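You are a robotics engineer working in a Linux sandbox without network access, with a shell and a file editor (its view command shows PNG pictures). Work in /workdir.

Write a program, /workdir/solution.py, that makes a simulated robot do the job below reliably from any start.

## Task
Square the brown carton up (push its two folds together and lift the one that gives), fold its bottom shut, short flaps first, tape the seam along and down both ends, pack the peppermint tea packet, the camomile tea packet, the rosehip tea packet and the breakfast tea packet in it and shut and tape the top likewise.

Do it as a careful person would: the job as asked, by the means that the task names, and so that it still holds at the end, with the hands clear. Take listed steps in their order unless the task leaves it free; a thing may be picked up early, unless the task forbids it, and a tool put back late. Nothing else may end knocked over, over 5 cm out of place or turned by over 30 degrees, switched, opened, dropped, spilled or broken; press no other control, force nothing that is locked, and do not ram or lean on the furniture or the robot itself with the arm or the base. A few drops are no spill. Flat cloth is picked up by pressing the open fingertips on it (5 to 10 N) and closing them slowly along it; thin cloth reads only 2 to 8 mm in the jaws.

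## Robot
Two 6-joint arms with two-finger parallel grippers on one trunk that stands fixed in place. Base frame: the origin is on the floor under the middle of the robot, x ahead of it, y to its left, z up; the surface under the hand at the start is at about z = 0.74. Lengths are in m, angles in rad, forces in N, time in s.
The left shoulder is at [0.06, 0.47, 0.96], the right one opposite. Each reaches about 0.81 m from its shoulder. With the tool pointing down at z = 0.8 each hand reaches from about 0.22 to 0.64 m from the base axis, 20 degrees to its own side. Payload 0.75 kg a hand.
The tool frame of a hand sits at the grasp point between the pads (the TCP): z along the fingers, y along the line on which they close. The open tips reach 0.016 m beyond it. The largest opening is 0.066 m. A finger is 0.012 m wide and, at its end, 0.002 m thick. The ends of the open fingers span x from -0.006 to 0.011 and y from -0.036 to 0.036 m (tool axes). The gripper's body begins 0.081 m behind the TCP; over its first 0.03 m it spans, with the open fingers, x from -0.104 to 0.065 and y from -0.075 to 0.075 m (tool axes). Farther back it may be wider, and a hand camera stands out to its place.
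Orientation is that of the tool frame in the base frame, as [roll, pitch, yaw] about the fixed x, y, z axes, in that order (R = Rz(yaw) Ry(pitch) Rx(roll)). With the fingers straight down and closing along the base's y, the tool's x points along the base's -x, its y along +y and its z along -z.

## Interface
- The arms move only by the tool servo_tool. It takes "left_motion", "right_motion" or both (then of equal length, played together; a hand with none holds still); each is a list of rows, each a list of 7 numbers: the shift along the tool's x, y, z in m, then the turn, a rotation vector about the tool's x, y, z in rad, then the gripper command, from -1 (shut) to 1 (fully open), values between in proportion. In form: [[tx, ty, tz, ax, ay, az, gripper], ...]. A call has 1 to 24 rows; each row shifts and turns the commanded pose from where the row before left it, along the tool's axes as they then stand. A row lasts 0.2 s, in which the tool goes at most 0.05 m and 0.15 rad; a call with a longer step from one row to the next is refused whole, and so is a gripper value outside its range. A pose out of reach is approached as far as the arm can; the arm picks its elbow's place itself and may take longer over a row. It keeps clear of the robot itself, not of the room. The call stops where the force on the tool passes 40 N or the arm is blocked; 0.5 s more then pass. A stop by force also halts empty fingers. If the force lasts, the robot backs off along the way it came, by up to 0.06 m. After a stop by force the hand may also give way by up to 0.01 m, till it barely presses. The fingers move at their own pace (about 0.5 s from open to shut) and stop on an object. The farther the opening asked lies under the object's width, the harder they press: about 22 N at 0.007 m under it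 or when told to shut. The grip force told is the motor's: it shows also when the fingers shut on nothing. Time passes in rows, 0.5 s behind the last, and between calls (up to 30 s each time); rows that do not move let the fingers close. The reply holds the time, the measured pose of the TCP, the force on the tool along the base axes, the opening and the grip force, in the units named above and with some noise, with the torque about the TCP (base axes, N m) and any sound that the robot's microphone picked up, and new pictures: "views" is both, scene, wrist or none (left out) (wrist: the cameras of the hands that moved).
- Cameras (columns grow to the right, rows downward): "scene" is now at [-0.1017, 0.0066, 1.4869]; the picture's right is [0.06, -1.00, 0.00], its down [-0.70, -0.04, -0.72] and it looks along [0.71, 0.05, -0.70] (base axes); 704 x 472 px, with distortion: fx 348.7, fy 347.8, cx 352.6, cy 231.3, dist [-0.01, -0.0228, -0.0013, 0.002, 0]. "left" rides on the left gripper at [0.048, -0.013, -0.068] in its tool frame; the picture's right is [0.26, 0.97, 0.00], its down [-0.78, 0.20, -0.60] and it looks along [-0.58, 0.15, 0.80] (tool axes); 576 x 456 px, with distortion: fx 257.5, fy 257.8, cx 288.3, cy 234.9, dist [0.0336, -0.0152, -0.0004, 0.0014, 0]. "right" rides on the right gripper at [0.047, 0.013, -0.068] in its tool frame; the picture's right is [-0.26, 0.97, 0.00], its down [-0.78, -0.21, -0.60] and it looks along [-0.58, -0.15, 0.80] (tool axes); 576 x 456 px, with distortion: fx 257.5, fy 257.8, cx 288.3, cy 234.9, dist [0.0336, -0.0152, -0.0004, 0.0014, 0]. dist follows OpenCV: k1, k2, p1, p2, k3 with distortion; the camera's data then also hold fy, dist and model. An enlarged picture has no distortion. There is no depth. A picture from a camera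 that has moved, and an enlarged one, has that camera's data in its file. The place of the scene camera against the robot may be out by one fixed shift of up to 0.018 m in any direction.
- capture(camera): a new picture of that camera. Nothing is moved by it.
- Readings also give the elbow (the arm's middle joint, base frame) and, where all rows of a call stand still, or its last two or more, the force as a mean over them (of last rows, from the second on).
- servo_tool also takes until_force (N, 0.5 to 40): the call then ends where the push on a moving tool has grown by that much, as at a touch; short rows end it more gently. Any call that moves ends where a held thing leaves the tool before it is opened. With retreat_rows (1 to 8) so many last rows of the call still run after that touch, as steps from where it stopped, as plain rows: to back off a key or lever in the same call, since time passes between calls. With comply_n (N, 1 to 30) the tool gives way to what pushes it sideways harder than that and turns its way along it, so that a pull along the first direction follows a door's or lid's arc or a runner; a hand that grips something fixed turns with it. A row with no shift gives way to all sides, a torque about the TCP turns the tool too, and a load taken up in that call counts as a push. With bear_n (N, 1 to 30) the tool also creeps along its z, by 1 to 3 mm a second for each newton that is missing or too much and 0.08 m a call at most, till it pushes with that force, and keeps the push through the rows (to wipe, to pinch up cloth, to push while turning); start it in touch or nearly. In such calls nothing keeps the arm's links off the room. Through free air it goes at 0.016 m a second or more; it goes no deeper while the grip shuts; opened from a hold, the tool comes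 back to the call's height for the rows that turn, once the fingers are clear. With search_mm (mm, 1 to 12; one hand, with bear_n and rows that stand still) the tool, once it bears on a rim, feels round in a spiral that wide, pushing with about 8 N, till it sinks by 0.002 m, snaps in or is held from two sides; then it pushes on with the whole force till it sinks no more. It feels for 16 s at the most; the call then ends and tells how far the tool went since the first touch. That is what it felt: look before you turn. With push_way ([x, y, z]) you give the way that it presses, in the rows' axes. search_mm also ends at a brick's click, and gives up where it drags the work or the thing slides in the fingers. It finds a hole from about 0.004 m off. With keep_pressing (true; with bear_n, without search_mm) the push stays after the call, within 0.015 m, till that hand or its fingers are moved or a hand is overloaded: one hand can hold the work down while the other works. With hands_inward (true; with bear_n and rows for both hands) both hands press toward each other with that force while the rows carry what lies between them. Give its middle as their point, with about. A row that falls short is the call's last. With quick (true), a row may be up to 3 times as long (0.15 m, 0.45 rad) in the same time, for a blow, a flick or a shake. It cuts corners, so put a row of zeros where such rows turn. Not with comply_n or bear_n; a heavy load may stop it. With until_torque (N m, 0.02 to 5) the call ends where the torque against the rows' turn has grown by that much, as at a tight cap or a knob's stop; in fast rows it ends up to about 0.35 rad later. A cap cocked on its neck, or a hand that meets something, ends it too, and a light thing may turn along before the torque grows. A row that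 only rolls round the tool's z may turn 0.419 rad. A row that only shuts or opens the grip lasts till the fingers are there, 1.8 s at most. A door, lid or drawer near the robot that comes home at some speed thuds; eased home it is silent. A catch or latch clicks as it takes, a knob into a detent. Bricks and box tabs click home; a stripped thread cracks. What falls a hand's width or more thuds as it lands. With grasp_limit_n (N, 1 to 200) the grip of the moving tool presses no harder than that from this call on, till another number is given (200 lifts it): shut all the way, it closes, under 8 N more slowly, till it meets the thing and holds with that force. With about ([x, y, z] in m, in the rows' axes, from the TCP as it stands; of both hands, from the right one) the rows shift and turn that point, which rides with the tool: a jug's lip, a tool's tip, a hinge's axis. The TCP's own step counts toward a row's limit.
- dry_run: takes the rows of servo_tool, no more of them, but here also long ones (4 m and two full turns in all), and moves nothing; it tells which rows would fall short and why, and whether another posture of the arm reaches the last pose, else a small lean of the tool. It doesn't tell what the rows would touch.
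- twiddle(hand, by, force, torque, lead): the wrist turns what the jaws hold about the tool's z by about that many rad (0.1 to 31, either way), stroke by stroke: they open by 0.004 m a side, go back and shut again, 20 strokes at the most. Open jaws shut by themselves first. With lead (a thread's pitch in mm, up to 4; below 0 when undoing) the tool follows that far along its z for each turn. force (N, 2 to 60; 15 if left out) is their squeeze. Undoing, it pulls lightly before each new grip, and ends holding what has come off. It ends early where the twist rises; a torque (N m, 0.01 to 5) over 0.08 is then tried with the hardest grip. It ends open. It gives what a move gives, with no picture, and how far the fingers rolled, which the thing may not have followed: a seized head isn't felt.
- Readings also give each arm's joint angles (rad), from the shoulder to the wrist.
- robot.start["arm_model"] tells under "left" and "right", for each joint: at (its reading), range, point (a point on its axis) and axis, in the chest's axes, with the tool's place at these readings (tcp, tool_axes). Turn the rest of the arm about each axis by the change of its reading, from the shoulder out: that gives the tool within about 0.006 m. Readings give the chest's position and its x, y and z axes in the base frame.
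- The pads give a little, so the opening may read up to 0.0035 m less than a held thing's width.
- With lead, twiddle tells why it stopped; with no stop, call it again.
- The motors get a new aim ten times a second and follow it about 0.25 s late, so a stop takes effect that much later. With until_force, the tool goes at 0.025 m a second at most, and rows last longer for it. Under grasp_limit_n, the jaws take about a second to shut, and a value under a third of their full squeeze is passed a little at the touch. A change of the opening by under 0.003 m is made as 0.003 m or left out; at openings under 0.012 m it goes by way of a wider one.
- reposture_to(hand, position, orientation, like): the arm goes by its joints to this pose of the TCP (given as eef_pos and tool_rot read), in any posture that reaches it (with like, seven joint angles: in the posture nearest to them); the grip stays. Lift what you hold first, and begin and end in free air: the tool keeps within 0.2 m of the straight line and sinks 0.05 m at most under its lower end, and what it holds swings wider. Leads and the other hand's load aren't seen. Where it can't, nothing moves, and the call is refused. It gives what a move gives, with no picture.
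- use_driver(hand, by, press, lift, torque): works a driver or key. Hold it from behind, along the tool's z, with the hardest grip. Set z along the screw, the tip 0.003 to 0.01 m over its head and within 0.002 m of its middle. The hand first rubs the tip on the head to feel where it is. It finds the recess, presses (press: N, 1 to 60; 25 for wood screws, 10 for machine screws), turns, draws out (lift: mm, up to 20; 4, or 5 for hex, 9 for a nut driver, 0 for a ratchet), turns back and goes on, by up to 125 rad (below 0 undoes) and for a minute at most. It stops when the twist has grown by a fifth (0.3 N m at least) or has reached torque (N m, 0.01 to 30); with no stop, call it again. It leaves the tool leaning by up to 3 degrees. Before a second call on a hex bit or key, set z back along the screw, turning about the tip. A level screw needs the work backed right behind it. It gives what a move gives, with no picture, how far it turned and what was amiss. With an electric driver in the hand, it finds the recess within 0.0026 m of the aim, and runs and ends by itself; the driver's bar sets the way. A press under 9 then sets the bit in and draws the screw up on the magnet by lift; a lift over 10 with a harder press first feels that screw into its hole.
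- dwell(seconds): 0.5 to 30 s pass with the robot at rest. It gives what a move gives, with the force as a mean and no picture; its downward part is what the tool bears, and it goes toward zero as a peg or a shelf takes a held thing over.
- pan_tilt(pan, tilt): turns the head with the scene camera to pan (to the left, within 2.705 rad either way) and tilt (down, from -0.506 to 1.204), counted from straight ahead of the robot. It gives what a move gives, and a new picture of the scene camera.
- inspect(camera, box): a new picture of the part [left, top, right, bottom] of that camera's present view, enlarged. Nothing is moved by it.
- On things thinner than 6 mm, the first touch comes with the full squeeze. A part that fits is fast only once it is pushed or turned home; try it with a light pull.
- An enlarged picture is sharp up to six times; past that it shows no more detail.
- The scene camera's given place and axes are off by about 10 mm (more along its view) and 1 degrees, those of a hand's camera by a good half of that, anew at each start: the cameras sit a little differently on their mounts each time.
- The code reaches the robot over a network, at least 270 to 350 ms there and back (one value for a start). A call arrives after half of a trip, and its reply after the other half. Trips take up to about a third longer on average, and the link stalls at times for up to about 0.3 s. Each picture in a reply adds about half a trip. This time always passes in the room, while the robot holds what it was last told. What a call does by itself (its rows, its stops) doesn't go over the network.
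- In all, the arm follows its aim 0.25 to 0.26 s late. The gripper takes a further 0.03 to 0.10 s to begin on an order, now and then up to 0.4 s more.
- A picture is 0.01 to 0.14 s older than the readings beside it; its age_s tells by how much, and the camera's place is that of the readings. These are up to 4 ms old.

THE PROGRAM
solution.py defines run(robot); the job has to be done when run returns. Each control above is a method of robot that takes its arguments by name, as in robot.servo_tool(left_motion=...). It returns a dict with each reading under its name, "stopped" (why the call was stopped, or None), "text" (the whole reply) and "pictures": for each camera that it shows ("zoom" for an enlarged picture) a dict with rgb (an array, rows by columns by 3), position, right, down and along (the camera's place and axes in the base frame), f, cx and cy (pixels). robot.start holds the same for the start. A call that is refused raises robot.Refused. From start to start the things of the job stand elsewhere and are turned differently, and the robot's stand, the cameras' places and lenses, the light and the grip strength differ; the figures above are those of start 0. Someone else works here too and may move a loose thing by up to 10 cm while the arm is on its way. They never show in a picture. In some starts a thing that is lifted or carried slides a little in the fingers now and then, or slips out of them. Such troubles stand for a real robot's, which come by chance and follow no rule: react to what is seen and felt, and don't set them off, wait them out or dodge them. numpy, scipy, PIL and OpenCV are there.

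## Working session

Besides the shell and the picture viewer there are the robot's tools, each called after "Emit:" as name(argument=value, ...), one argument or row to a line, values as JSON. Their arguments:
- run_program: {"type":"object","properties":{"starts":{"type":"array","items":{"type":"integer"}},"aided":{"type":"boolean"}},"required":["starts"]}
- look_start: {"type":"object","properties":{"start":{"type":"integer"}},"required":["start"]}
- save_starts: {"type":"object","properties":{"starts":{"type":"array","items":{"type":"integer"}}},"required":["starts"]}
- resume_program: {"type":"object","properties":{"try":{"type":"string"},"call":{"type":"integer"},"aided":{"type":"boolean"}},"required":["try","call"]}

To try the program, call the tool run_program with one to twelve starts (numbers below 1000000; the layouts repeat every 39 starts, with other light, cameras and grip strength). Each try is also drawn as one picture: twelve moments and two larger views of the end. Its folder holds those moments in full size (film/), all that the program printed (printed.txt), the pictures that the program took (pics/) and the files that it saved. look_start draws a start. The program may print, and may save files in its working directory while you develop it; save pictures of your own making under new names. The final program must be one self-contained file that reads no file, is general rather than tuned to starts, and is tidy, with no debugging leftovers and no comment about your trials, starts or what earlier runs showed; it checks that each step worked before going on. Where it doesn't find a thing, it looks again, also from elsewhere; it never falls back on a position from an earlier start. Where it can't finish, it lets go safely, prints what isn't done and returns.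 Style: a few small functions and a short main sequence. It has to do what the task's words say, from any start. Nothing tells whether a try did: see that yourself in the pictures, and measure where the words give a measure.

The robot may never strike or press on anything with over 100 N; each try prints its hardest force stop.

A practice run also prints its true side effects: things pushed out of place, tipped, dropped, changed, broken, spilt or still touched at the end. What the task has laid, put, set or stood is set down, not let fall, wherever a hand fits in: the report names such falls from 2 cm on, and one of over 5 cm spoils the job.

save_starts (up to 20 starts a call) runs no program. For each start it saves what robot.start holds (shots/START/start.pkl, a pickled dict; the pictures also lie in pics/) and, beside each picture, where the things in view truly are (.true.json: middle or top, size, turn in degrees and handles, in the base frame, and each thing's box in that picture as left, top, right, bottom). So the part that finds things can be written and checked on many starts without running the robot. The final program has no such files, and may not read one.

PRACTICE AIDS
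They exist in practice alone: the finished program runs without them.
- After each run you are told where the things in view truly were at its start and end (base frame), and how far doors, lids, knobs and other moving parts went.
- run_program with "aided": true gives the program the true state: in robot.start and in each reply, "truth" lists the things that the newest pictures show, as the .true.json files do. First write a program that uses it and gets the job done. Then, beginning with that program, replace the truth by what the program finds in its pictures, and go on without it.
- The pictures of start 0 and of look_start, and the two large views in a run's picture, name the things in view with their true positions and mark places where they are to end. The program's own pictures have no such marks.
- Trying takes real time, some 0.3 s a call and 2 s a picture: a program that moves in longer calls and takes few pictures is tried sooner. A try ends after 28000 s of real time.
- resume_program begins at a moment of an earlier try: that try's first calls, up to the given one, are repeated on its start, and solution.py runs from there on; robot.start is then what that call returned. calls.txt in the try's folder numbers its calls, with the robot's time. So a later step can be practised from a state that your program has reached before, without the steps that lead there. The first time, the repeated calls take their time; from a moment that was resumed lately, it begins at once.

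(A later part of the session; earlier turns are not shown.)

```bash
cd /workdir && ls && wc -l src/*.py && cat src/a_base.py src/b_rig.py
```

```text
__pycache__
dev
log.txt
pics
runs
shots
solution.py
src
src_old
src_old2
start0
tools
  228 src/a_base.py
  140 src/b_rig.py
  253 src/c_vision.py
  156 src/d_things.py
  565 src/e_steps.py
 1342 total
"""Squares up a flat carton, shuts and tapes its bottom, packs four tea packets, shuts and tapes its top."""
import re
from collections import namedtuple
from itertools import chain, groupby, product

import cv2
import numpy as np
from scipy.optimize import least_squares, minimize
from scipy.spatial.transform import Rotation

X, Y, Z = np.eye(3)
TABLE = 0.74


class Trouble(Exception):
    """A step did not work."""


class Refusal(Trouble):
    """The robot refused a call."""


def require(condition, complaint):
    if not condition:
        raise Trouble(complaint)


# ---------------------------------------------------------------- poses (4 x 4 matrices)

def unit(v):
    return np.asarray(v, float) / np.linalg.norm(v)


def pose(place=(0, 0, 0), axes=np.eye(3)):
    T = np.eye(4)
    T[:3, :3], T[:3, 3] = axes, place
    return T


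def shift(x=0.0, y=0.0, z=0.0):
    return pose((x, y, z))


def turn(axis, degrees):
    return pose(axes=Rotation.from_rotvec(unit(axis) * np.radians(degrees)).as_matrix())


def turned_about(point, axis, degrees):
    return pose(point) @ turn(axis, degrees) @ inv(pose(point))


def from_six(v):
    return pose(v[:3], Rotation.from_rotvec(v[3:6]).as_matrix())


def to_six(T):
    return np.r_[T[:3, 3], Rotation.from_matrix(T[:3, :3]).as_rotvec()]


def inv(T):
    return pose(-T[:3, :3].T @ T[:3, 3], T[:3, :3].T)


def apply(T, points):
    return np.asarray(points) @ T[:3, :3].T + T[:3, 3]


def between(A, B, part):
    return A @ from_six(to_six(inv(A) @ B) * part)


def steps_needed(A, B, step, angle):
    change = to_six(inv(A) @ B)
    return max(1, int(np.ceil(max(np.linalg.norm(change[:3]) / step, np.linalg.norm(change[3:]) / angle))))


def pointing(place, along, closing):
    """Hand pose with the fingers along one direction, closing as nearly as they can along another."""
    z = unit(along)
    y = unit(closing - z * (z @ closing))
    return pose(place, np.c_[np.cross(y, z), y, z])


def lean(toward, degrees):
    """The downward direction, tilted toward a level one."""
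    return unit(toward) * np.sin(np.radians(degrees)) - Z * np.cos(np.radians(degrees))


def heading(degrees):
    return turn(Z, degrees)[:3, 0]


def yaw_of(T):
    return np.degrees(np.arctan2(T[1, 0], T[0, 0]))


# ---------------------------------------------------------------- arms

LINKS = np.array([[0, 0, 0], [0.0596, 0, 0.3], [0, 0, 0.2], [0, 0, 0.1], [0, 0, 0.1048], [0, 0, 0.095]])
MASSES = np.array([0, 0.8, 0.5, 0.4, 0.55, 0.2])
LOWEST = np.array([-3.054, -1.815, 0.035, -3.054, -1.833, -3.054])
HIGHEST = np.array([3.054, 1.222, 3.107, 3.054, 2.199, 3.054])
STIFFNESS = np.array([85, 280, 250, 48, 72, 10.0])        # N m per rad
SAG = np.radians([0, 0.148, 0.15, 1.2, 0.45, 0])          # rad per N m of the arm's own weight
FRICTION = np.radians([0.25, 0.5, 0.43, 0.15, 0.1, 0.38])  # rad by which a joint trails its command
TIPS = shift(z=0.016)
SHUT, OPEN, EMPTY = -1.0, 1.0, (0.0, np.zeros(3))
REST = np.array([-0.3, -0.4, 1.9, 0.0, 1.6, 0.0])

# A goal of an arm's working frame, the gripper command to give on arrival, and the force to put on the world there.
Goal = namedtuple("Goal", "pose grip push", defaults=(None, np.zeros(3)))


def as_goals(goals):
    return [goal if isinstance(goal, Goal) else Goal(goal) for goal in goals]


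def opening(width):
    """The gripper command for a width."""
    return min(OPEN, width / 0.033 - 1)


def spin(axis, angle):
    c, s = np.cos(angle), np.sin(angle)
    return np.array([[c, 0, s], [0, 1, 0], [-s, 0, c]] if axis == 1 else [[c, -s, 0], [s, c, 0], [0, 0, 1]])


class Arm:
    """Kinematics of one arm, the errors of its joint readings, and what it was last told."""

    def __init__(self, name, side):
        self.name, self.side = name, side
        self.shoulder = shift(0.06, 0.47 * side, 0.96)
        self.base = self.shoulder       # where the shoulder truly is
        self.offsets = np.zeros(6)      # true joint angles less the readings
        self.mount = None               # the camera in the tool frame
        self.frame = TIPS               # the working frame in the tool frame
        self.load = EMPTY               # weight held, and its middle in the working frame
        self.joints = self.aim = None
        self.grip, self.push, self.drift = OPEN, np.zeros(3), np.zeros(6)

    def links(self, q):
        place, axes, points, hinges = self.base[:3, 3], self.base[:3, :3], [], []
        for axis, angle, link in zip((2, 1, 1, 2, 1, 2), q, LINKS):
            sign = 1 if axis == 1 else -self.side
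            points.append(place)
            hinges.append(sign * axes[:, axis])
            axes = axes @ spin(axis, sign * angle)
            place = place + axes @ link
        return pose(place, axes), np.array(points), np.array(hinges)

    def tool(self, q):
        return self.links(q)[0]

    def nominal(self, q):
        """The tool's pose as the robot reckons it."""
        return self.shoulder @ inv(self.base) @ self.tool(q)

    def postures(self, T):
        """The joint angles, within their limits, that put the working frame at T."""
        T = inv(self.base) @ T @ inv(self.frame)
        wrist = T[:3, 3] - T[:3, 2] * LINKS[4:, 2].sum()
        upper, crank, fore = np.linalg.norm(LINKS[1]), np.arctan2(*LINKS[1, ::2]), LINKS[2:4, 2].sum()
        cosine = (wrist @ wrist - upper ** 2 - fore ** 2) / (2 * upper * fore)
        if abs(cosine) > 0.985:
            return []
        bend, swing = np.arccos(cosine), np.arctan2(wrist[1], wrist[0])
        lift = np.arctan2(np.hypot(*wrist[:2]), wrist[2]) - np.arctan2(fore * np.sin(bend), upper + fore * cosine)
        M = (spin(2, swing) @ spin(1, lift + bend)).T @ T[:3, :3]
        found = [np.array([-self.side * swing, lift - crank, bend + crank,
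                           -self.side * np.arctan2(f * M[1, 2], f * M[0, 2]), f * np.arccos(np.clip(M[2, 2], -1, 1)),
                           -self.side * np.arctan2(f * M[2, 1], -f * M[2, 0])]) for f in (1, -1)]
        return [q for q in found if self.leeway(q) > 0]

    def leeway(self, q):
        return np.minimum(q - self.offsets - LOWEST, HIGHEST + self.offsets - q).min() - 0.04

    def nearest(self, T, q):
        found = self.postures(T)
        require(found, f"the work is out of the {self.name} arm's reach")
        return min(found, key=lambda other: np.abs(other - q).max())

    def command(self):
        """The joint command under which the soft arm rests where it is meant to."""
        T, points, hinges = self.links(self.joints)
        work = T @ self.frame
        middles = (points + np.r_[points[1:], [T[:3, 3]]]) / 2
        own = [hinges[j] @ np.cross(MASSES[j:] @ (middles[j:] - points[j]), -9.81 * Z) for j in range(6)]
        moments = np.cross(work[:3, 3] - points, self.push) + np.cross(apply(work, self.load[1]) - points, self.load[0] * Z)
        return self.joints - self.offsets + (moments * hinges).sum(1) / STIFFNESS - SAG * own + FRICTION * self.drift

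    def advance(self, q, push):
        """Take on the next joint angles and push, and return the pose to ask of the robot for them."""
        self.drift = np.clip(self.drift + (q - self.joints) / 0.001, -1, 1)
        self.joints, self.push = q, push
        return self.nominal(self.command())

    @property
    def goal(self):
        return self.tool(self.joints) @ self.frame

    def ease(self, poses, q):
        """How far a way keeps the joints from limits, sudden turns and straightening; below 0 if it cannot be gone."""
        path = [q]
        try:
            for A, B in zip(poses, poses[1:] + poses[-1:]):
                for part in np.linspace(0, 1, steps_needed(A, B, 0.04, 0.13), endpoint=False):
                    path.append(self.nearest(between(A, B, part), path[-1]))
        except Trouble:
            return -1.0
        _, _, elbow, _, wrist, _ = np.abs(path).min(0)
        return min(self.leeway(path) - 0.01, elbow - 0.41, wrist - 0.12, 0.6 - np.abs(np.diff(path, axis=0)).max())

    def onward(self, choices):
        """Of several lists of goals, the first that the arm follows with ease from where it is."""
        return max(map(as_goals, choices), key=lambda goals: min(0.2, self.ease([self.goal, *(goal.pose for goal in goals)], self.joints)))

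    def choose(self, choices):
        """Of several lists of goals, the first that the arm follows with ease, and the posture to begin it in."""
        best = 0.0, None
        for goals in map(as_goals, choices):
            for q in sorted(self.postures(goals[0].pose), key=lambda q: -q[4]):
                best = max(best, (self.ease([goal.pose for goal in goals], q), (goals, q)), key=lambda entry: entry[0])
                if best[0] > 0.2:
                    return best[1]
        return best[1]


class Rig:
    """The robot, moved in true coordinates."""

    def __init__(self, robot):
        self.robot, self.reply, self.rips = robot, robot.start, 0
        self.left, self.right = self.arms = Arm("left", 1), Arm("right", -1)
        self.adopt()

    def call(self, control, **arguments):
        try:
            reply = getattr(self.robot, control)(**arguments)
        except self.robot.Refused as refusal:
            raise Refusal(f"{control} was refused: {refusal}")
        self.rips += len(re.findall(r"\brip\b", reply["text"]))
        if "left_eef_pos" in reply:
            self.reply = reply
        if reply.get("stopped") or "out of reach" in reply["text"]:
            self.adopt()
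            raise Trouble(f"a move was stopped: {reply['stopped'] or 'out of reach'}")
        return reply

    def readings(self, arm):
        return np.delete(self.reply[arm.name + "_joint angles"], 2)

    def where(self, arm):
        return arm.tool(self.readings(arm) + arm.offsets) @ arm.frame

    def miss(self, arm):
        return (self.where(arm) - arm.goal)[:3, 3]

    def width(self, arm):
        return self.reply[arm.name + "_width"]

    def holds(self, arm):
        return arm.grip == SHUT and self.width(arm) > 0.001

    def adopt(self):
        """Go on from where the arms stand."""
        for arm in self.arms:
            arm.joints, arm.aim, arm.push = self.readings(arm) + arm.offsets, arm.nominal(self.readings(arm)), np.zeros(3)

    def drive(self, states, views="none"):
        """Take the arms through lists of joint angles and pushes, keeping step."""
        rows = {arm: [] for arm in states}
        for moment in zip(*states.values()):
            aims = {arm: arm.advance(*state) for arm, state in zip(states, moment)}
            count = max(steps_needed(arm.aim, aim, 0.049, 0.147) for arm, aim in aims.items())
            for arm, aim in aims.items():
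                stops = [between(arm.aim, aim, i / count) for i in range(count + 1)]
                rows[arm] += [[*to_six(inv(A) @ B).tolist(), float(arm.grip)] for A, B in zip(stops, stops[1:])]
                arm.aim = aim
        for k in range(0, max(map(len, rows.values())), 24):
            self.call("servo_tool", views="none" if rows[arm][k + 24:] else views,
                      **{arm.name + "_motion": rows[arm][k:k + 24] for arm in states})

    def reposture(self, arm, q):
        """Have the robot itself turn the joints to new angles, and tell whether it did."""
        before = arm.joints, arm.aim
        arm.aim = arm.advance(q, np.zeros(3))
        try:
            self.call("reposture_to", hand=arm.name, position=arm.aim[:3, 3].tolist(), like=np.insert(arm.command(), 2, 0).tolist(),
                      orientation=Rotation.from_matrix(arm.aim[:3, :3]).as_euler("xyz").tolist())
        except Refusal:
            arm.joints, arm.aim = before
            return False
        return True

    def sweep(self, postures, views="none"):
        """Turn all joints to new angles: by rows, except where a wrist is nearly straight."""
        count = max(max(steps_needed(arm.tool(arm.joints), arm.tool(q), 0.04, 0.12), int(np.abs(q - arm.joints).max() / 0.11))
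                    for arm, q in postures.items())
        ways = [(*arch(arm.joints, q, count), q) for arm, q in postures.items()]
        for straight, moments in groupby(zip(*ways), lambda moment: min(abs(q[4]) for q in moment) < 0.3):
            stretches = dict(zip(postures, zip(*moments)))
            if not (straight and all(self.reposture(arm, stretch[-1]) for arm, stretch in stretches.items())):
                self.drive({arm: [(q, np.zeros(3)) for q in stretch] for arm, stretch in stretches.items()}, views)

    def rest(self, *arms):
        self.sweep({arm: REST for arm in arms or self.arms})

    def reset(self, *arms):
        """Rest the arms, and bring the pose that the robot counts its rows from into line with the one counted here."""
        self.rest(*arms)
        for arm in arms:
            self.reposture(arm, REST)

    def approach(self, plans):
        """Bring each hand to the beginning of the first of its lists of goals that suits the arm, and return their rest."""
        chosen = {arm: arm.choose(choices) for arm, choices in plans.items()}
        require(all(chosen.values()), "the work is out of an arm's reach")
        for arm, (goals, _) in chosen.items():
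            arm.grip = arm.grip if goals[0].grip is None else goals[0].grip
        self.sweep({arm: q for arm, (_, q) in chosen.items()})
        return {arm: goals[1:] for arm, (goals, _) in chosen.items()}

    def go(self, arm, *goals, **options):
        self.move({arm: goals}, **options)

    def move(self, paths, part=slice(None), speed=0.045, tolerance=0.016):
        """Lead the working frames in straight lines through a part of their goals, and see that they get there."""
        moments = list(zip(*(as_goals(goals[part]) for goals in paths.values())))
        states = {arm: [(arm.joints, arm.push)] for arm in paths}
        for goals in moments:
            extend(states, goals, speed)
            grips = {arm: goal.grip for arm, goal in zip(paths, goals) if goal.grip not in (None, arm.grip)}
            if grips or goals is moments[-1]:
                self.drive({arm: way[1:] for arm, way in states.items()})
                states = {arm: way[-1:] for arm, way in states.items()}
                for arm in paths:
                    require(np.linalg.norm(self.miss(arm)) < tolerance, f"the {arm.name} hand is not where it was sent")
                for arm, grip in grips.items():
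                    arm.grip = grip
                if grips:
                    self.drive({arm: states[arm] * 3 for arm in grips})


def arch(start, end, count):
    """Even steps between two postures, with the upper arm raised on the way the more, the farther the wrist turns."""
    steps = np.linspace(start, end, count + 1)
    steps[:, 1] -= 0.1 * min(np.abs(end - start)[3:].sum(), 3.5) * np.sin(np.linspace(0, np.pi, count + 1))
    return steps[1:]


def extend(states, goals, speed):
    """Add a straight way to each arm's states: at the given speed where a hand pushes, else faster and with a pause."""
    starts = [Goal(arm.tool(way[-1][0]) @ arm.frame, None, way[-1][1]) for arm, way in states.items()]
    pushing = any(np.any(goal.push) for goal in (*starts, *goals))

    def rows(speed):
        return max(max(steps_needed(start.pose, goal.pose, speed * 0.2, 0.1), int(np.linalg.norm(goal.push - start.push) / 3))
                   for start, goal in zip(starts, goals))

    count = rows(speed) if pushing else max(rows(0.13), min(rows(speed), 4))
    for (arm, way), start, goal in zip(states.items(), starts, goals):
        for part in np.minimum(1, np.arange(1, count + 2 - pushing) / count):
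            q = arm.nearest(between(start.pose, goal.pose, part), way[-1][0])
            require(np.abs(q - way[-1][0]).max() < 0.7, f"the {arm.name} wrist would have to flip over")
            way.append((q, start.push + (goal.push - start.push) * part))
```

```bash
cd /workdir && cat src/e_steps.py | head -400
```

```text
# ---------------------------------------------------------------- making room

FLAT = np.array([LENGTH + WIDTH, 0.124, 0.007])           # half sizes of the flat carton
BOX = np.array([LENGTH, WIDTH, UPRIGHT + 0.08 - TABLE])   # and of the open one, from the table up
HAND = np.array([*product((-0.02, 0.02), np.linspace(-0.075, 0.075, 7), (-0.088, -0.113)),        # rail
                 *product((-0.11, -0.085, -0.06), (-0.024, 0.024), (-0.109, -0.15)),              # camera mount
                 *product((0.063,), (-0.024, 0.024), (-0.085, -0.106)),                           # camera
                 *product((-0.02, 0.02), (-0.052, 0.052), (-0.045,))])                            # finger roots
FINGERS = np.array(list(product((-0.008, 0.008), (-0.032, 0.032), (0,))))
WIDE = opening(0.062)


def survey(rig, bench):
    """Choose the places of work, clear of the table's edge and of the tape gun."""
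    edge = next(x for x in np.arange(0.2, 0.4, 0.005) if bench.on_table((x, -0.1)) > 0 or x > 0.335)
    bench.gun_home = bench.gun()
    x, gun = max(0.378, edge + 0.095), np.vstack(gun_shape(bench.gun_home))
    right_fold = max(-0.45, *(gun[:, 1] + np.where(np.abs(gun[:, 0] - x) < 0.08, 0.175, 0.07)))
    bench.flat_place = standing(max(x, 0.39), right_fold + LENGTH + 2 * WIDTH, -90)
    bench.station = standing(x, -0.12, -35)
    bench.packing_place = standing(x, 0.7 * (x - 0.385), 0)
    bench.depth = x + 0.16


def hand_fits(T, packets, others=()):
    return (all(gap(apply(T, FINGERS), P, PACKET) > 0.005 and gap(apply(T, HAND), P, PACKET) > 0.01 for P in packets)
            and all(gap(apply(T, HAND), *other) > 0.012 for other in (*others, (shift(-0.3), (0.49, 1, 0.835))))
            and apply(T, HAND)[:, 2].min() > TABLE + 0.015)


def packet_grips(P, leans=(0,), rolls=(0,), turns=(-1,), reaches=(0.027,)):
    """Hand poses on a packet; by default upright ones near either end, with the camera mount beyond that end."""
    return [P @ turn(Z, end) @ shift(-reach, 0, 0.004 - abs(roll) / 6000) @ turn(X, roll) @ pointing((0, 0, 0), lean(X, degrees), way * Y)
            for roll, degrees, reach, way, end in product(rolls, leans, reaches, turns, (0, 180))]


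def fetching(arm, bench, P, packets):
    """Ways to pick up a packet such that it can be lowered into the carton."""
    def raised(T):
        return pose((*(0.85 * T[:2, 3] + 0.15 * arm.base[:2, 3]), 0.985), T[:3, :3])

    return [[Goal(shift(z=0.09) @ T, WIDE), Goal(T, SHUT), shift(z=0.06) @ T, raised(T)]
            for T in packet_grips(P) if hand_fits(T, packets, [(bench.packing_place, BOX)])]


def outline_of(P):
    return apply(P, list(product(np.linspace(-1, 1, 5), (-1, 0, 1), (-1,))) * PACKET)


def lies_well(rig, bench, P, packets, zones, margin):
    return (all(gap(outline_of(P), *zone) > margin for zone in (*zones, (bench.packing_place, BOX + 0.01)))
            and rig.left.choose(fetching(rig.left, bench, P, packets)))


def free_spots(bench, packets, rightmost, leftmost):
    """Places on the table with room for a packet and the fingers, in an order that fills a row."""
    spots = product(np.arange(0.26, 0.6, 0.015), np.arange(rightmost, leftmost, 0.015), range(-180, 180, 45))
    for x, y, yaw in sorted(spots, key=lambda spot: spot[0] - 0.3 * spot[1] + 0.2 * abs(heading(spot[2])[0])):
        points = outline_of(standing(x, y, yaw, TABLE + PACKET[2]))
        if (points[:, 0].max() < bench.depth and all(gap(points, other, PACKET) > 0.022 for other in packets)
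                and min(map(bench.on_table, points)) > 0.012):
            yield standing(x, y, yaw, TABLE + PACKET[2])


def carrying(arm, P, packets, spots):
    """A way to carry a packet to the first of the spots that suits the arm, if there is one."""
    up = shift(z=0.055)
    grips = [T for T in packet_grips(P, (0, 25, 42), (0, 12, -12, 24, -24), (1, -1), (0, 0.025))
             if hand_fits(T, packets) and arm.choose([[T @ shift(z=-0.1), T, up @ T]])][:8]
    for S in spots if grips else ():
        ends = [(T, S @ inv(P) @ T) for T in grips if hand_fits(S @ inv(P) @ T, packets)]
        chosen = arm.choose([Goal(T @ shift(z=-0.1), WIDE), Goal(T, SHUT), up @ T, up @ E, shift(z=0.012) @ E,
                             Goal(E, WIDE), E @ shift(z=-0.1)] for T, E in ends)
        if chosen:
            return arm, chosen[0]
    return None


def grasp(rig, bench, name, arm, ways):
    """Shut the hand on a thing by one of the ways, if the thing has stayed in place, and return the rest of that way."""
    grip, *rest = rig.approach({arm: ways})[arm]
    bench.confirm(name)
    rig.go(arm, grip.pose, tolerance=0.01)
    bench.confirm(name)
    rig.go(arm, grip)
    require(rig.holds(arm), f"the {name} is not in the hand")
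    return rest


def pick_packet(rig, bench, name, arm, ways):
    lifted, *rest = grasp(rig, bench, name, arm, ways)
    arm.load = (0.3, np.zeros(3))
    rig.go(arm, lifted)
    require(0.034 < rig.width(arm) < 0.054, f"the {name} does not sit in the hand")
    return rest


def make_room(rig, bench, zones=()):
    """Move aside the packets that lie in one of the zones or cannot be packed from where they lie.

    One that the left hand cannot get at is first brought nearer by the right hand."""
    packets = {name: bench.packet(name) for name in PACKETS if name not in bench.packed}
    for name in 3 * sorted(packets, key=lambda name: -packets[name][1, 3]):
        P, others = packets[name], [packets[other] for other in packets if other != name]
        aside = (S for S in free_spots(bench, others, 0.1, 0.5) if lies_well(rig, bench, S, others, zones, 0.012))
        nearer = (S for S in free_spots(bench, others, P[1, 3] + 0.06, 0.11) if S[0, 3] > 0.33)
        plan = not lies_well(rig, bench, P, others, zones, 0.003) and (
            carrying(rig.left, P, others, aside) or carrying(rig.right, P, others, nearer))
        if plan:
            arm, way = plan
            rig.go(arm, *pick_packet(rig, bench, name, arm, [way]))
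            arm.load = EMPTY
            rig.rest(arm)
            bench.expect(name, way[-2].pose)
            packets[name] = bench.packet(name)


# ---------------------------------------------------------------- squaring the carton up

def apart(A, B):
    """The distance and the angle between two poses on the table."""
    return np.linalg.norm((A - B)[:2, 3]), abs(yaw_of(inv(A) @ B))


def dragging(arm, way, along, force):
    """Ways for a hand to press on the flat carton and take it through some poses."""
    out = unit((apply(way[0], along * X) + apply(way[-1], along * X) - 2 * arm.base[:3, 3]) * (1, 1, 0))
    for degrees in (0, 22, 42):
        T = inv(way[0]) @ pointing(apply(way[0], (along, 0, 0.011)), lean(out, degrees), np.cross(Z, out))
        yield [Goal(shift(z=0.03) @ way[0] @ T @ shift(z=-0.06), SHUT), shift(z=0.008) @ way[0] @ T,
               *(Goal(F @ T, push=-force * Z) for F in way), shift(z=0.008) @ way[-1] @ T, shift(z=0.03) @ way[-1] @ T @ shift(z=-0.06)]


def lay_ready(rig, bench):
    """Slide the flat carton to where both hands get at its folds."""
    goal, middle = bench.flat_place, shift(WIDTH)
    zones = [(goal @ shift(-0.1), (0.065, FLAT[1], 0.1)), (goal @ shift(-0.1), (0.16, 0.04, 0.1)), (bench.station, BOX + 0.025)]
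    for _ in range(5):
        flat, _ = bench.lying_carton(88, OPENINGS[:1])
        distance, skew = apart(flat @ middle, goal @ middle)
        turning = [between(flat @ middle, goal @ middle, part) @ inv(middle) for part in np.linspace(0, min(1, 50 / (skew + 1)), 4)]
        make_room(rig, bench, zones + [(F @ middle, FLAT + 0.012) for F in turning[1:]])
        if distance < 0.018 and skew < 7:
            return flat
        plans = {rig.left: list(dragging(rig.left, turning, -0.07, 6)), rig.right: list(dragging(rig.right, turning, 0.19, 6))}
        if skew < 4 or not all(arm.choose(ways) for arm, ways in plans.items()):
            plans = {rig.right: dragging(rig.right, [flat, pose((goal @ middle - flat @ middle)[:3, 3]) @ flat], 0.08, 6)}
        paths = rig.approach(plans)
        bench.confirm("carton")
        rig.move(paths, tolerance=0.03)
        rig.rest(*paths)
    raise Trouble("the flat carton does not slide into place")


GAUGE = 0.0095   # the opening at which, with one fingertip on the table, the other meets the middle of the right fold


def at_fold(flat, side, way, angle=2.0, out=-0.0015, up=0.0):
    """A fingertip against the left (side 1) or right (side -1) fold of the lying carton, which is opened by an angle."""
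    fold = shift(-LENGTH, 0, 0.001) if side > 0 else shift(LENGTH, 0, 0.002) @ turn(Y, -angle) @ shift(2 * WIDTH)
    return flat @ pointing(fold[:3, 3] + (-side * out, 0, up), lean(side * X, 40), way * Z) @ shift(y=-way * (side < 0) * GAUGE / 2)


def square_up(rig, bench):
    """Push the two folds together and lift the one that gives, so far over that the carton springs back square."""
    left, right = rig.arms
    flat, angle = bench.lying_carton()
    if angle < 20 and apart(flat, bench.flat_place)[0] > 0.03:
        flat = lay_ready(rig, bench)
    flat = flat @ shift(0.008)
    arc = [(angle, 8), *((a, force) for a, force in ((12, 8), (13, 20), (32, 14), (45, 10), (60, 10), (72, 9), (84, 8)) if a > angle)]
    over = (96, 8), (110, 6), (124, 4), (137, 3)
    paths = rig.approach({arm: [[Goal(at_fold(flat, arm.side, way, angle, 0.03, 0.09), grip), *(at_fold(flat, arm.side, way, a) for a, _ in (*arc, *over))]
                                for way in (1, -1)] for arm, grip in ((left, SHUT), (right, opening(GAUGE)))})
    bench.confirm("carton")

    def at(arm, *place):
        return at_fold(flat, arm.side, np.sign(paths[arm][0].pose[2, 1]), *place)

    def lifting(angle, force):
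        return Goal(at(right, angle), push=(flat @ turn(Y, -angle))[:3, :3] @ (-force, 0, min(angle / 40, 1.2)))

    def bracing(angle, force):
        return Goal(at(left), push=-lifting(angle, force).push * (1, 1, 0) - 3 * Z)

    rig.move({left: [at(left, 0, 0.018, 0.01), at(left, 0, 0.018, 0.001), bracing(angle, 5)],
              right: [at(right, angle, 0, 0.01), *2 * [Goal(at(right, angle), push=-3 * Z * (angle < 5))]]})
    for stage in arc:
        rig.move({left: [bracing(*stage)], right: [lifting(*stage)]}, tolerance=0.03)
        slack = (rig.miss(right) - rig.miss(left)) @ unit((right.goal - left.goal)[:3, 3])
        require(slack > -0.014, "the finger has slipped off the fold")
        if slack > 0.009:
            rig.move({left: [bracing(angle, 8)], right: [lifting(angle, 8)]})
            raise Trouble("the fold does not give")
    rig.go(left, at(left, 0, 0.015, 0.008), at(left, 0, 0.06, 0.1))
    rig.rest(left)
    rig.go(right, *(lifting(*stage) for stage in over), tolerance=0.03)
    rig.go(right, *(lifting(a, 3) for a in (120, 100, 86)), at(right, 86, 0.02, 0.1))
    rig.rest(right)
    bench.expect("carton", shift(z=WIDTH) @ flat)
    require(bench.lying_carton()[1] > 70, "the carton has not stayed square")


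def stand_up(rig, bench):
    """Take the squared carton by its upper wall, and stand it on its top flaps."""
    arm = rig.right
    flat, angle = bench.lying_carton()
    B, v = lying(flat, angle), flat[:3, 1]
    wall = apply(B, WIDTH * heading(angle) - 0.005 * Z)

    def ways():
        for way in (-1, 1):
            T, before = pointing(wall, v, way * Z), pointing(wall - 0.1 * v, lean(v, 68), way * Z)
            E = shift(z=ON_FLAPS - TABLE) @ bench.station @ turn(Z, 180) @ inv(B) @ T
            yield [Goal(shift(z=0.1) @ before, opening(0.045)), before, Goal(T, SHUT), shift(z=0.088) @ T,
                   pointing(E[:3, 3] + (0.09, 0, 0.08), -Z, way * v), shift(z=0.06) @ E, shift(z=0.012) @ E,
                   Goal(E, opening(0.026)), shift(z=0.15) @ E]

    path = rig.approach({arm: ways()})
    rig.move(path, slice(1))
    bench.confirm("carton")
    rig.move(path, slice(1, 2))
    arm.load = (0.9, 0.04 * Z)
    rig.move(path, slice(2, -3))
    require(rig.width(arm) > 0.001, "the carton is not in the hand")
    rig.move(path, slice(-3, None))
    arm.load = EMPTY
    rig.rest(arm)
    bench.expect("carton", shift(z=0.12) @ bench.station)


def bring_to(rig, bench, place, height):
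    """Take the open carton by a long wall to a place, unless it stands there."""
    arm, goal = rig.right, shift(z=height - TABLE) @ place
    for _ in range(3):
        B, _ = bench.carton(height)
        if np.all(np.less(apart(B, goal), (0.016, 6))):
            return B
        grips = [pointing((0, -WIDTH, -0.009), -Z, way * Y) for way in (1, -1)]
        path = rig.approach({arm: [[Goal(shift(z=0.15) @ B @ T, opening(0.03)), Goal(B @ T, SHUT), shift(z=0.01) @ B @ T,
                                    shift(z=0.01) @ goal @ T, Goal(shift(z=0.002) @ goal @ T, opening(0.026)), shift(z=0.15) @ goal @ T]
                                   for T in grips]})
        bench.confirm("carton")
        rig.move(path)
        rig.rest(arm)
        bench.expect("carton", shift(z=-0.03) @ goal)
    raise Trouble("the carton does not come to its place")


# ---------------------------------------------------------------- folding the flaps

SHORT_FORCE, LONG_FORCE = 2.6, 3.95   # N at the free edge that bend a flap


def hinge(B, side, along=0.0):
    """The frame on a flap's hinge, its x inward. The side is the direction of that wall from the middle, in degrees."""
    return B @ turn(Z, side + 180) @ (shift(-WIDTH, along, 0.004) if side % 180 else shift(-LENGTH, along))


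def laid_over(degrees, way):
    """Shut fingers, leaning toward x, that lie on the origin with their flat side: a fingertip pressed hard digs into card."""
    return pointing((0, 0, 0), lean(X, degrees), way * Z) @ shift(0, way * 0.0095, 0.016)


def on_edge(H, skew, way, angle, force=0.0, up=0.0):
    """Shut fingers laid over a flap's free edge, bearing mostly downward so that the carton neither slides nor tips."""
    sine, cosine = np.sin(np.radians(angle)), np.cos(np.radians(angle))
    down = force / max(sine, 1 / 3)
    inward = max(0, force * min(1, angle / 10) - down * sine) / max(cosine, 0.5)
    T = H @ shift(FLAP * sine, 0, FLAP * cosine + up) @ turn(Z, skew) @ laid_over(70 - angle / 10, way)
    return Goal(T, SHUT, inward * H[:3, 0] - down * Z)


def on_face(H, axes, radius, angle, force=0.0, up=0.0):
    """Fingertips on the outer face of a flap."""
    return Goal(pose(apply(H @ turn(Y, angle), (-0.003, 0, radius)) + up * Z, axes[:3, :3]), push=-force * Z)


def folding(H, skew, way, force, start, end):
    return ([on_edge(H, skew, way, start, up=up) for up in (0.07, 0.01)]
            + [on_edge(H, skew, way, angle, force) for angle in (start, *(a for a in (10, 20, 35, 55, 72) if start < a < end), end)])


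def releasing(H, skew, way):
    return [on_edge(H, skew, way, angle, up=up) for angle, up in ((60, 0), (42, 0.003), (28, 0.03), (28, 0.08))]


def bend_short_flap(rig, bench, height, side):
    """Bend a short flap in, so that it springs back only halfway."""
    arm, B = rig.left if side else rig.right, bring_to(rig, bench, bench.station, height)
    options = [(hinge(B, side, skew / 1000), skew, way) for skew in ((0, -20) if side else (-25, -35)) for way in (1, -1)]
    path = rig.approach({arm: [folding(*option, SHORT_FORCE, 0, 78) + releasing(*option) for option in options]})
    bench.confirm("carton")
    rig.move(path, slice(-4))
    rig.move(path, slice(-4, None))
    rig.rest(arm)


def hold_short_flaps(rig, bench, B):
    """Press both short flaps level, and wedge the open right hand between their edges."""
    left, right = rig.arms
    far, near = hinge(B, 0, 0.035), hinge(B, 180)
    stages = (20, 0, 0.08), (20, 0, 0.03), (35, 0, 0.002), (55, 0.4, 0), (75, 0.9, 0), (90, 1, 0), (98, 1, 0)

    def with_one_finger(way):
        goals = [on_face(far, B @ pointing(Z, -Z, way * X), 0.068, angle, 2.9 * share, up) for angle, share, up in stages]
        return [Goal(goal.pose @ shift(y=-0.034 * way), OPEN, goal.push) for goal in goals]

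    def with_both(way):
        return [on_face(near, B @ pointing(Z, lean(X, 55), way * Z), 0.045, min(angle, 94), 4.4 * share, up)._replace(grip=SHUT)
                for angle, share, up in stages]

    paths = rig.approach({right: map(with_one_finger, (-1, 1)), left: map(with_both, (1, -1))})
    bench.confirm("carton")
    rig.move(paths, tolerance=0.012)
    wedge = pose(apply(B, (0, -0.035, -0.01)), right.goal[:3, :3])
    rig.go(right, Goal(wedge, push=-3 * B[:3, 0] - 3 * Z), Goal(wedge, push=-4 * Z), speed=0.03)
    rig.go(left, shift(z=0.015) @ left.goal, shift(z=0.06) @ left.goal @ shift(z=-0.13))


def shut(rig, bench, height):
    """Fold the long flaps onto the short ones, which must stay level meanwhile, and leave the left hand holding them."""
    left, right = rig.arms
    B, flaps = bench.carton(height)
    first, second = hinge(B, 90, -0.085), hinge(B, 270, -0.05)

    def first_flap(skew, way):
        axes = on_edge(first, skew, way, 89).pose
        return (folding(first, skew, way, LONG_FORCE, flaps[1], 78) + releasing(first, skew, way)[:-1]
                + [on_face(first, axes, 0.05, *stage) for stage in ((20, 0, 0.03), (40, 0, 0.003), (55, 2.5), (75, 5), (90, 10), (90, 0, 0.02))]
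                + [on_edge(first, skew, way, 89, up=0.015), on_edge(first, skew, way, 89, 11)])

    if flaps[1] < 30:
        hold_short_flaps(rig, bench, B)
    path = rig.approach({left: [first_flap(skew, way) for skew in (30, 42) for way in (-1, 1)]})
    rig.move(path, slice(-11), tolerance=0.012)
    rig.move(path, slice(-11, -3), tolerance=0.012)
    if flaps[1] < 30:
        rig.go(right, shift(z=0.12) @ right.goal, pose(0.15 * Z - 0.07 * B[:3, 1]) @ right.goal)
    rig.move(rig.approach({right: [folding(second, skew, way, LONG_FORCE, flaps[3], 89) + [on_edge(second, skew, way, 89, 11)]
                                   for skew in (0, 20, -20) for way in (-1, 1)]}), tolerance=0.012)
    rig.move(path, slice(-3, None), tolerance=0.012)
    rig.go(right, shift(z=0.015) @ right.goal, shift(z=0.04) @ right.goal @ shift(z=-0.1))
    rig.rest(right)


# ---------------------------------------------------------------- taping

GUN_WEIGHT, GUN_MIDDLE = 4.4, np.array([0.0265, 0, 0])

# The roller's way up one end, along the seam and down the other end, where tilting the gun brings the blade on.
# For each surface: the direction into it; then place along and above, tilt, twist in the grip, push ahead and down.
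STRIP = ((X, ((-0.14, 0.06, -8), (-0.137, -0.066, -8), (-0.1253, -0.066, -6), (-0.1253, -0.066, -3, 5, 4.5, 0),
              (-0.1253, -0.047, -3, 5, 4.5, -1), (-0.1253, -0.009, -3, 5, 4.5, -1), (-0.13, -0.005, -3, 2), (-0.13, 0.026, 0, 1))),
         (-Z, ((-0.102, 0.026, 5), (-0.102, 0.012, 5, 0, 0, 6), (-0.03, 0.012, 10, 0, 1.5, 7))),
         (-Z, ((0.103, 0.012, 25, 0, 1.5, 7), (0.103, 0.024, 30))),
         (-X, ((0.135, 0.024, 58), (0.135, -0.012, 58, -2), (0.1253, -0.012, 57, -2), (0.1253, -0.012, 55, -6, -4.5, 1.5),
               (0.1253, -0.028, 55, -6, -4.5, 2.5), (0.1253, -0.066, 55, -6, -4.5, 2.5), (0.1253, -0.06, 33, -4, -2, 0),
               (0.15, -0.03, 35), (0.15, 0.04, 20), (0, 0.07, 0))))


def rolling(B, into, along, above, tilt, twist=0, ahead=0, down=0):
    seam = B @ shift(0, 0.016, 0.0065) @ turn(Z, 180)
    T = (seam @ shift(along, 0, above) @ turn(np.cross(Y, into), 4) @ pose(axes=np.c_[-Z, -X, Y]) @ turn(Z, tilt)
         @ turned_about(apply(inv(ROLLER), PINCH), Z, -twist))
    return Goal(T, push=ahead * seam[:3, 0] - down * Z)


def on_handle(degrees, along=-0.034, depth=0.022, way=-1):
    return pointing((along, HANDLE[1, 3], -depth), lean(X, degrees), way * Y)


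def hovers(T):
    """Poses above a grip on the gun, the later ones with the nose higher."""
    return [shift(z=0.09) @ T @ turn(Y, degrees) for degrees in (10, 20, 30, 0)]


def handy_place(arm, G):
    """The nearest place where the hand can take the gun from behind."""
    for ahead, yaw in product((0, 0.03, 0.05, 0.07, 0.09, 0.11, -0.03), (0, 11, -11, 18, -18)):
        place = shift(ahead) @ G @ turn(Z, yaw)
        grips = [shift(-0.008 * (ahead > 0)) @ place @ turn(Z, error) @ on_handle(38) for error in ((-6, 0, 6) if ahead or yaw else (-3, 3))]
        if all(hand_fits(T, ()) and arm.choose([above, T] for above in hovers(T)) for T in grips):
            return place
    raise Trouble("the tape gun is out of reach")


def slide_gun(rig, bench, start, end):
    arm, up = rig.right, shift(z=0.08)
    ways = [[Goal(up @ start @ T, opening(0.043)), Goal(start @ T, SHUT), Goal(end @ T, push=1.5 * Z), Goal(end @ T, opening(0.043)), up @ end @ T]
            for T in (on_handle(degrees, -0.04, 0.016, 1) for degrees in (10, 30))]
    rig.go(arm, *grasp(rig, bench, "tape gun", arm, ways), tolerance=0.02)
    rig.rest(arm)
    bench.expect("tape gun", end)


def take_gun(rig, bench):
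    arm, G = rig.right, bench.gun()
    for _ in range(3):
        if not np.allclose(handy_place(arm, G), G):
```

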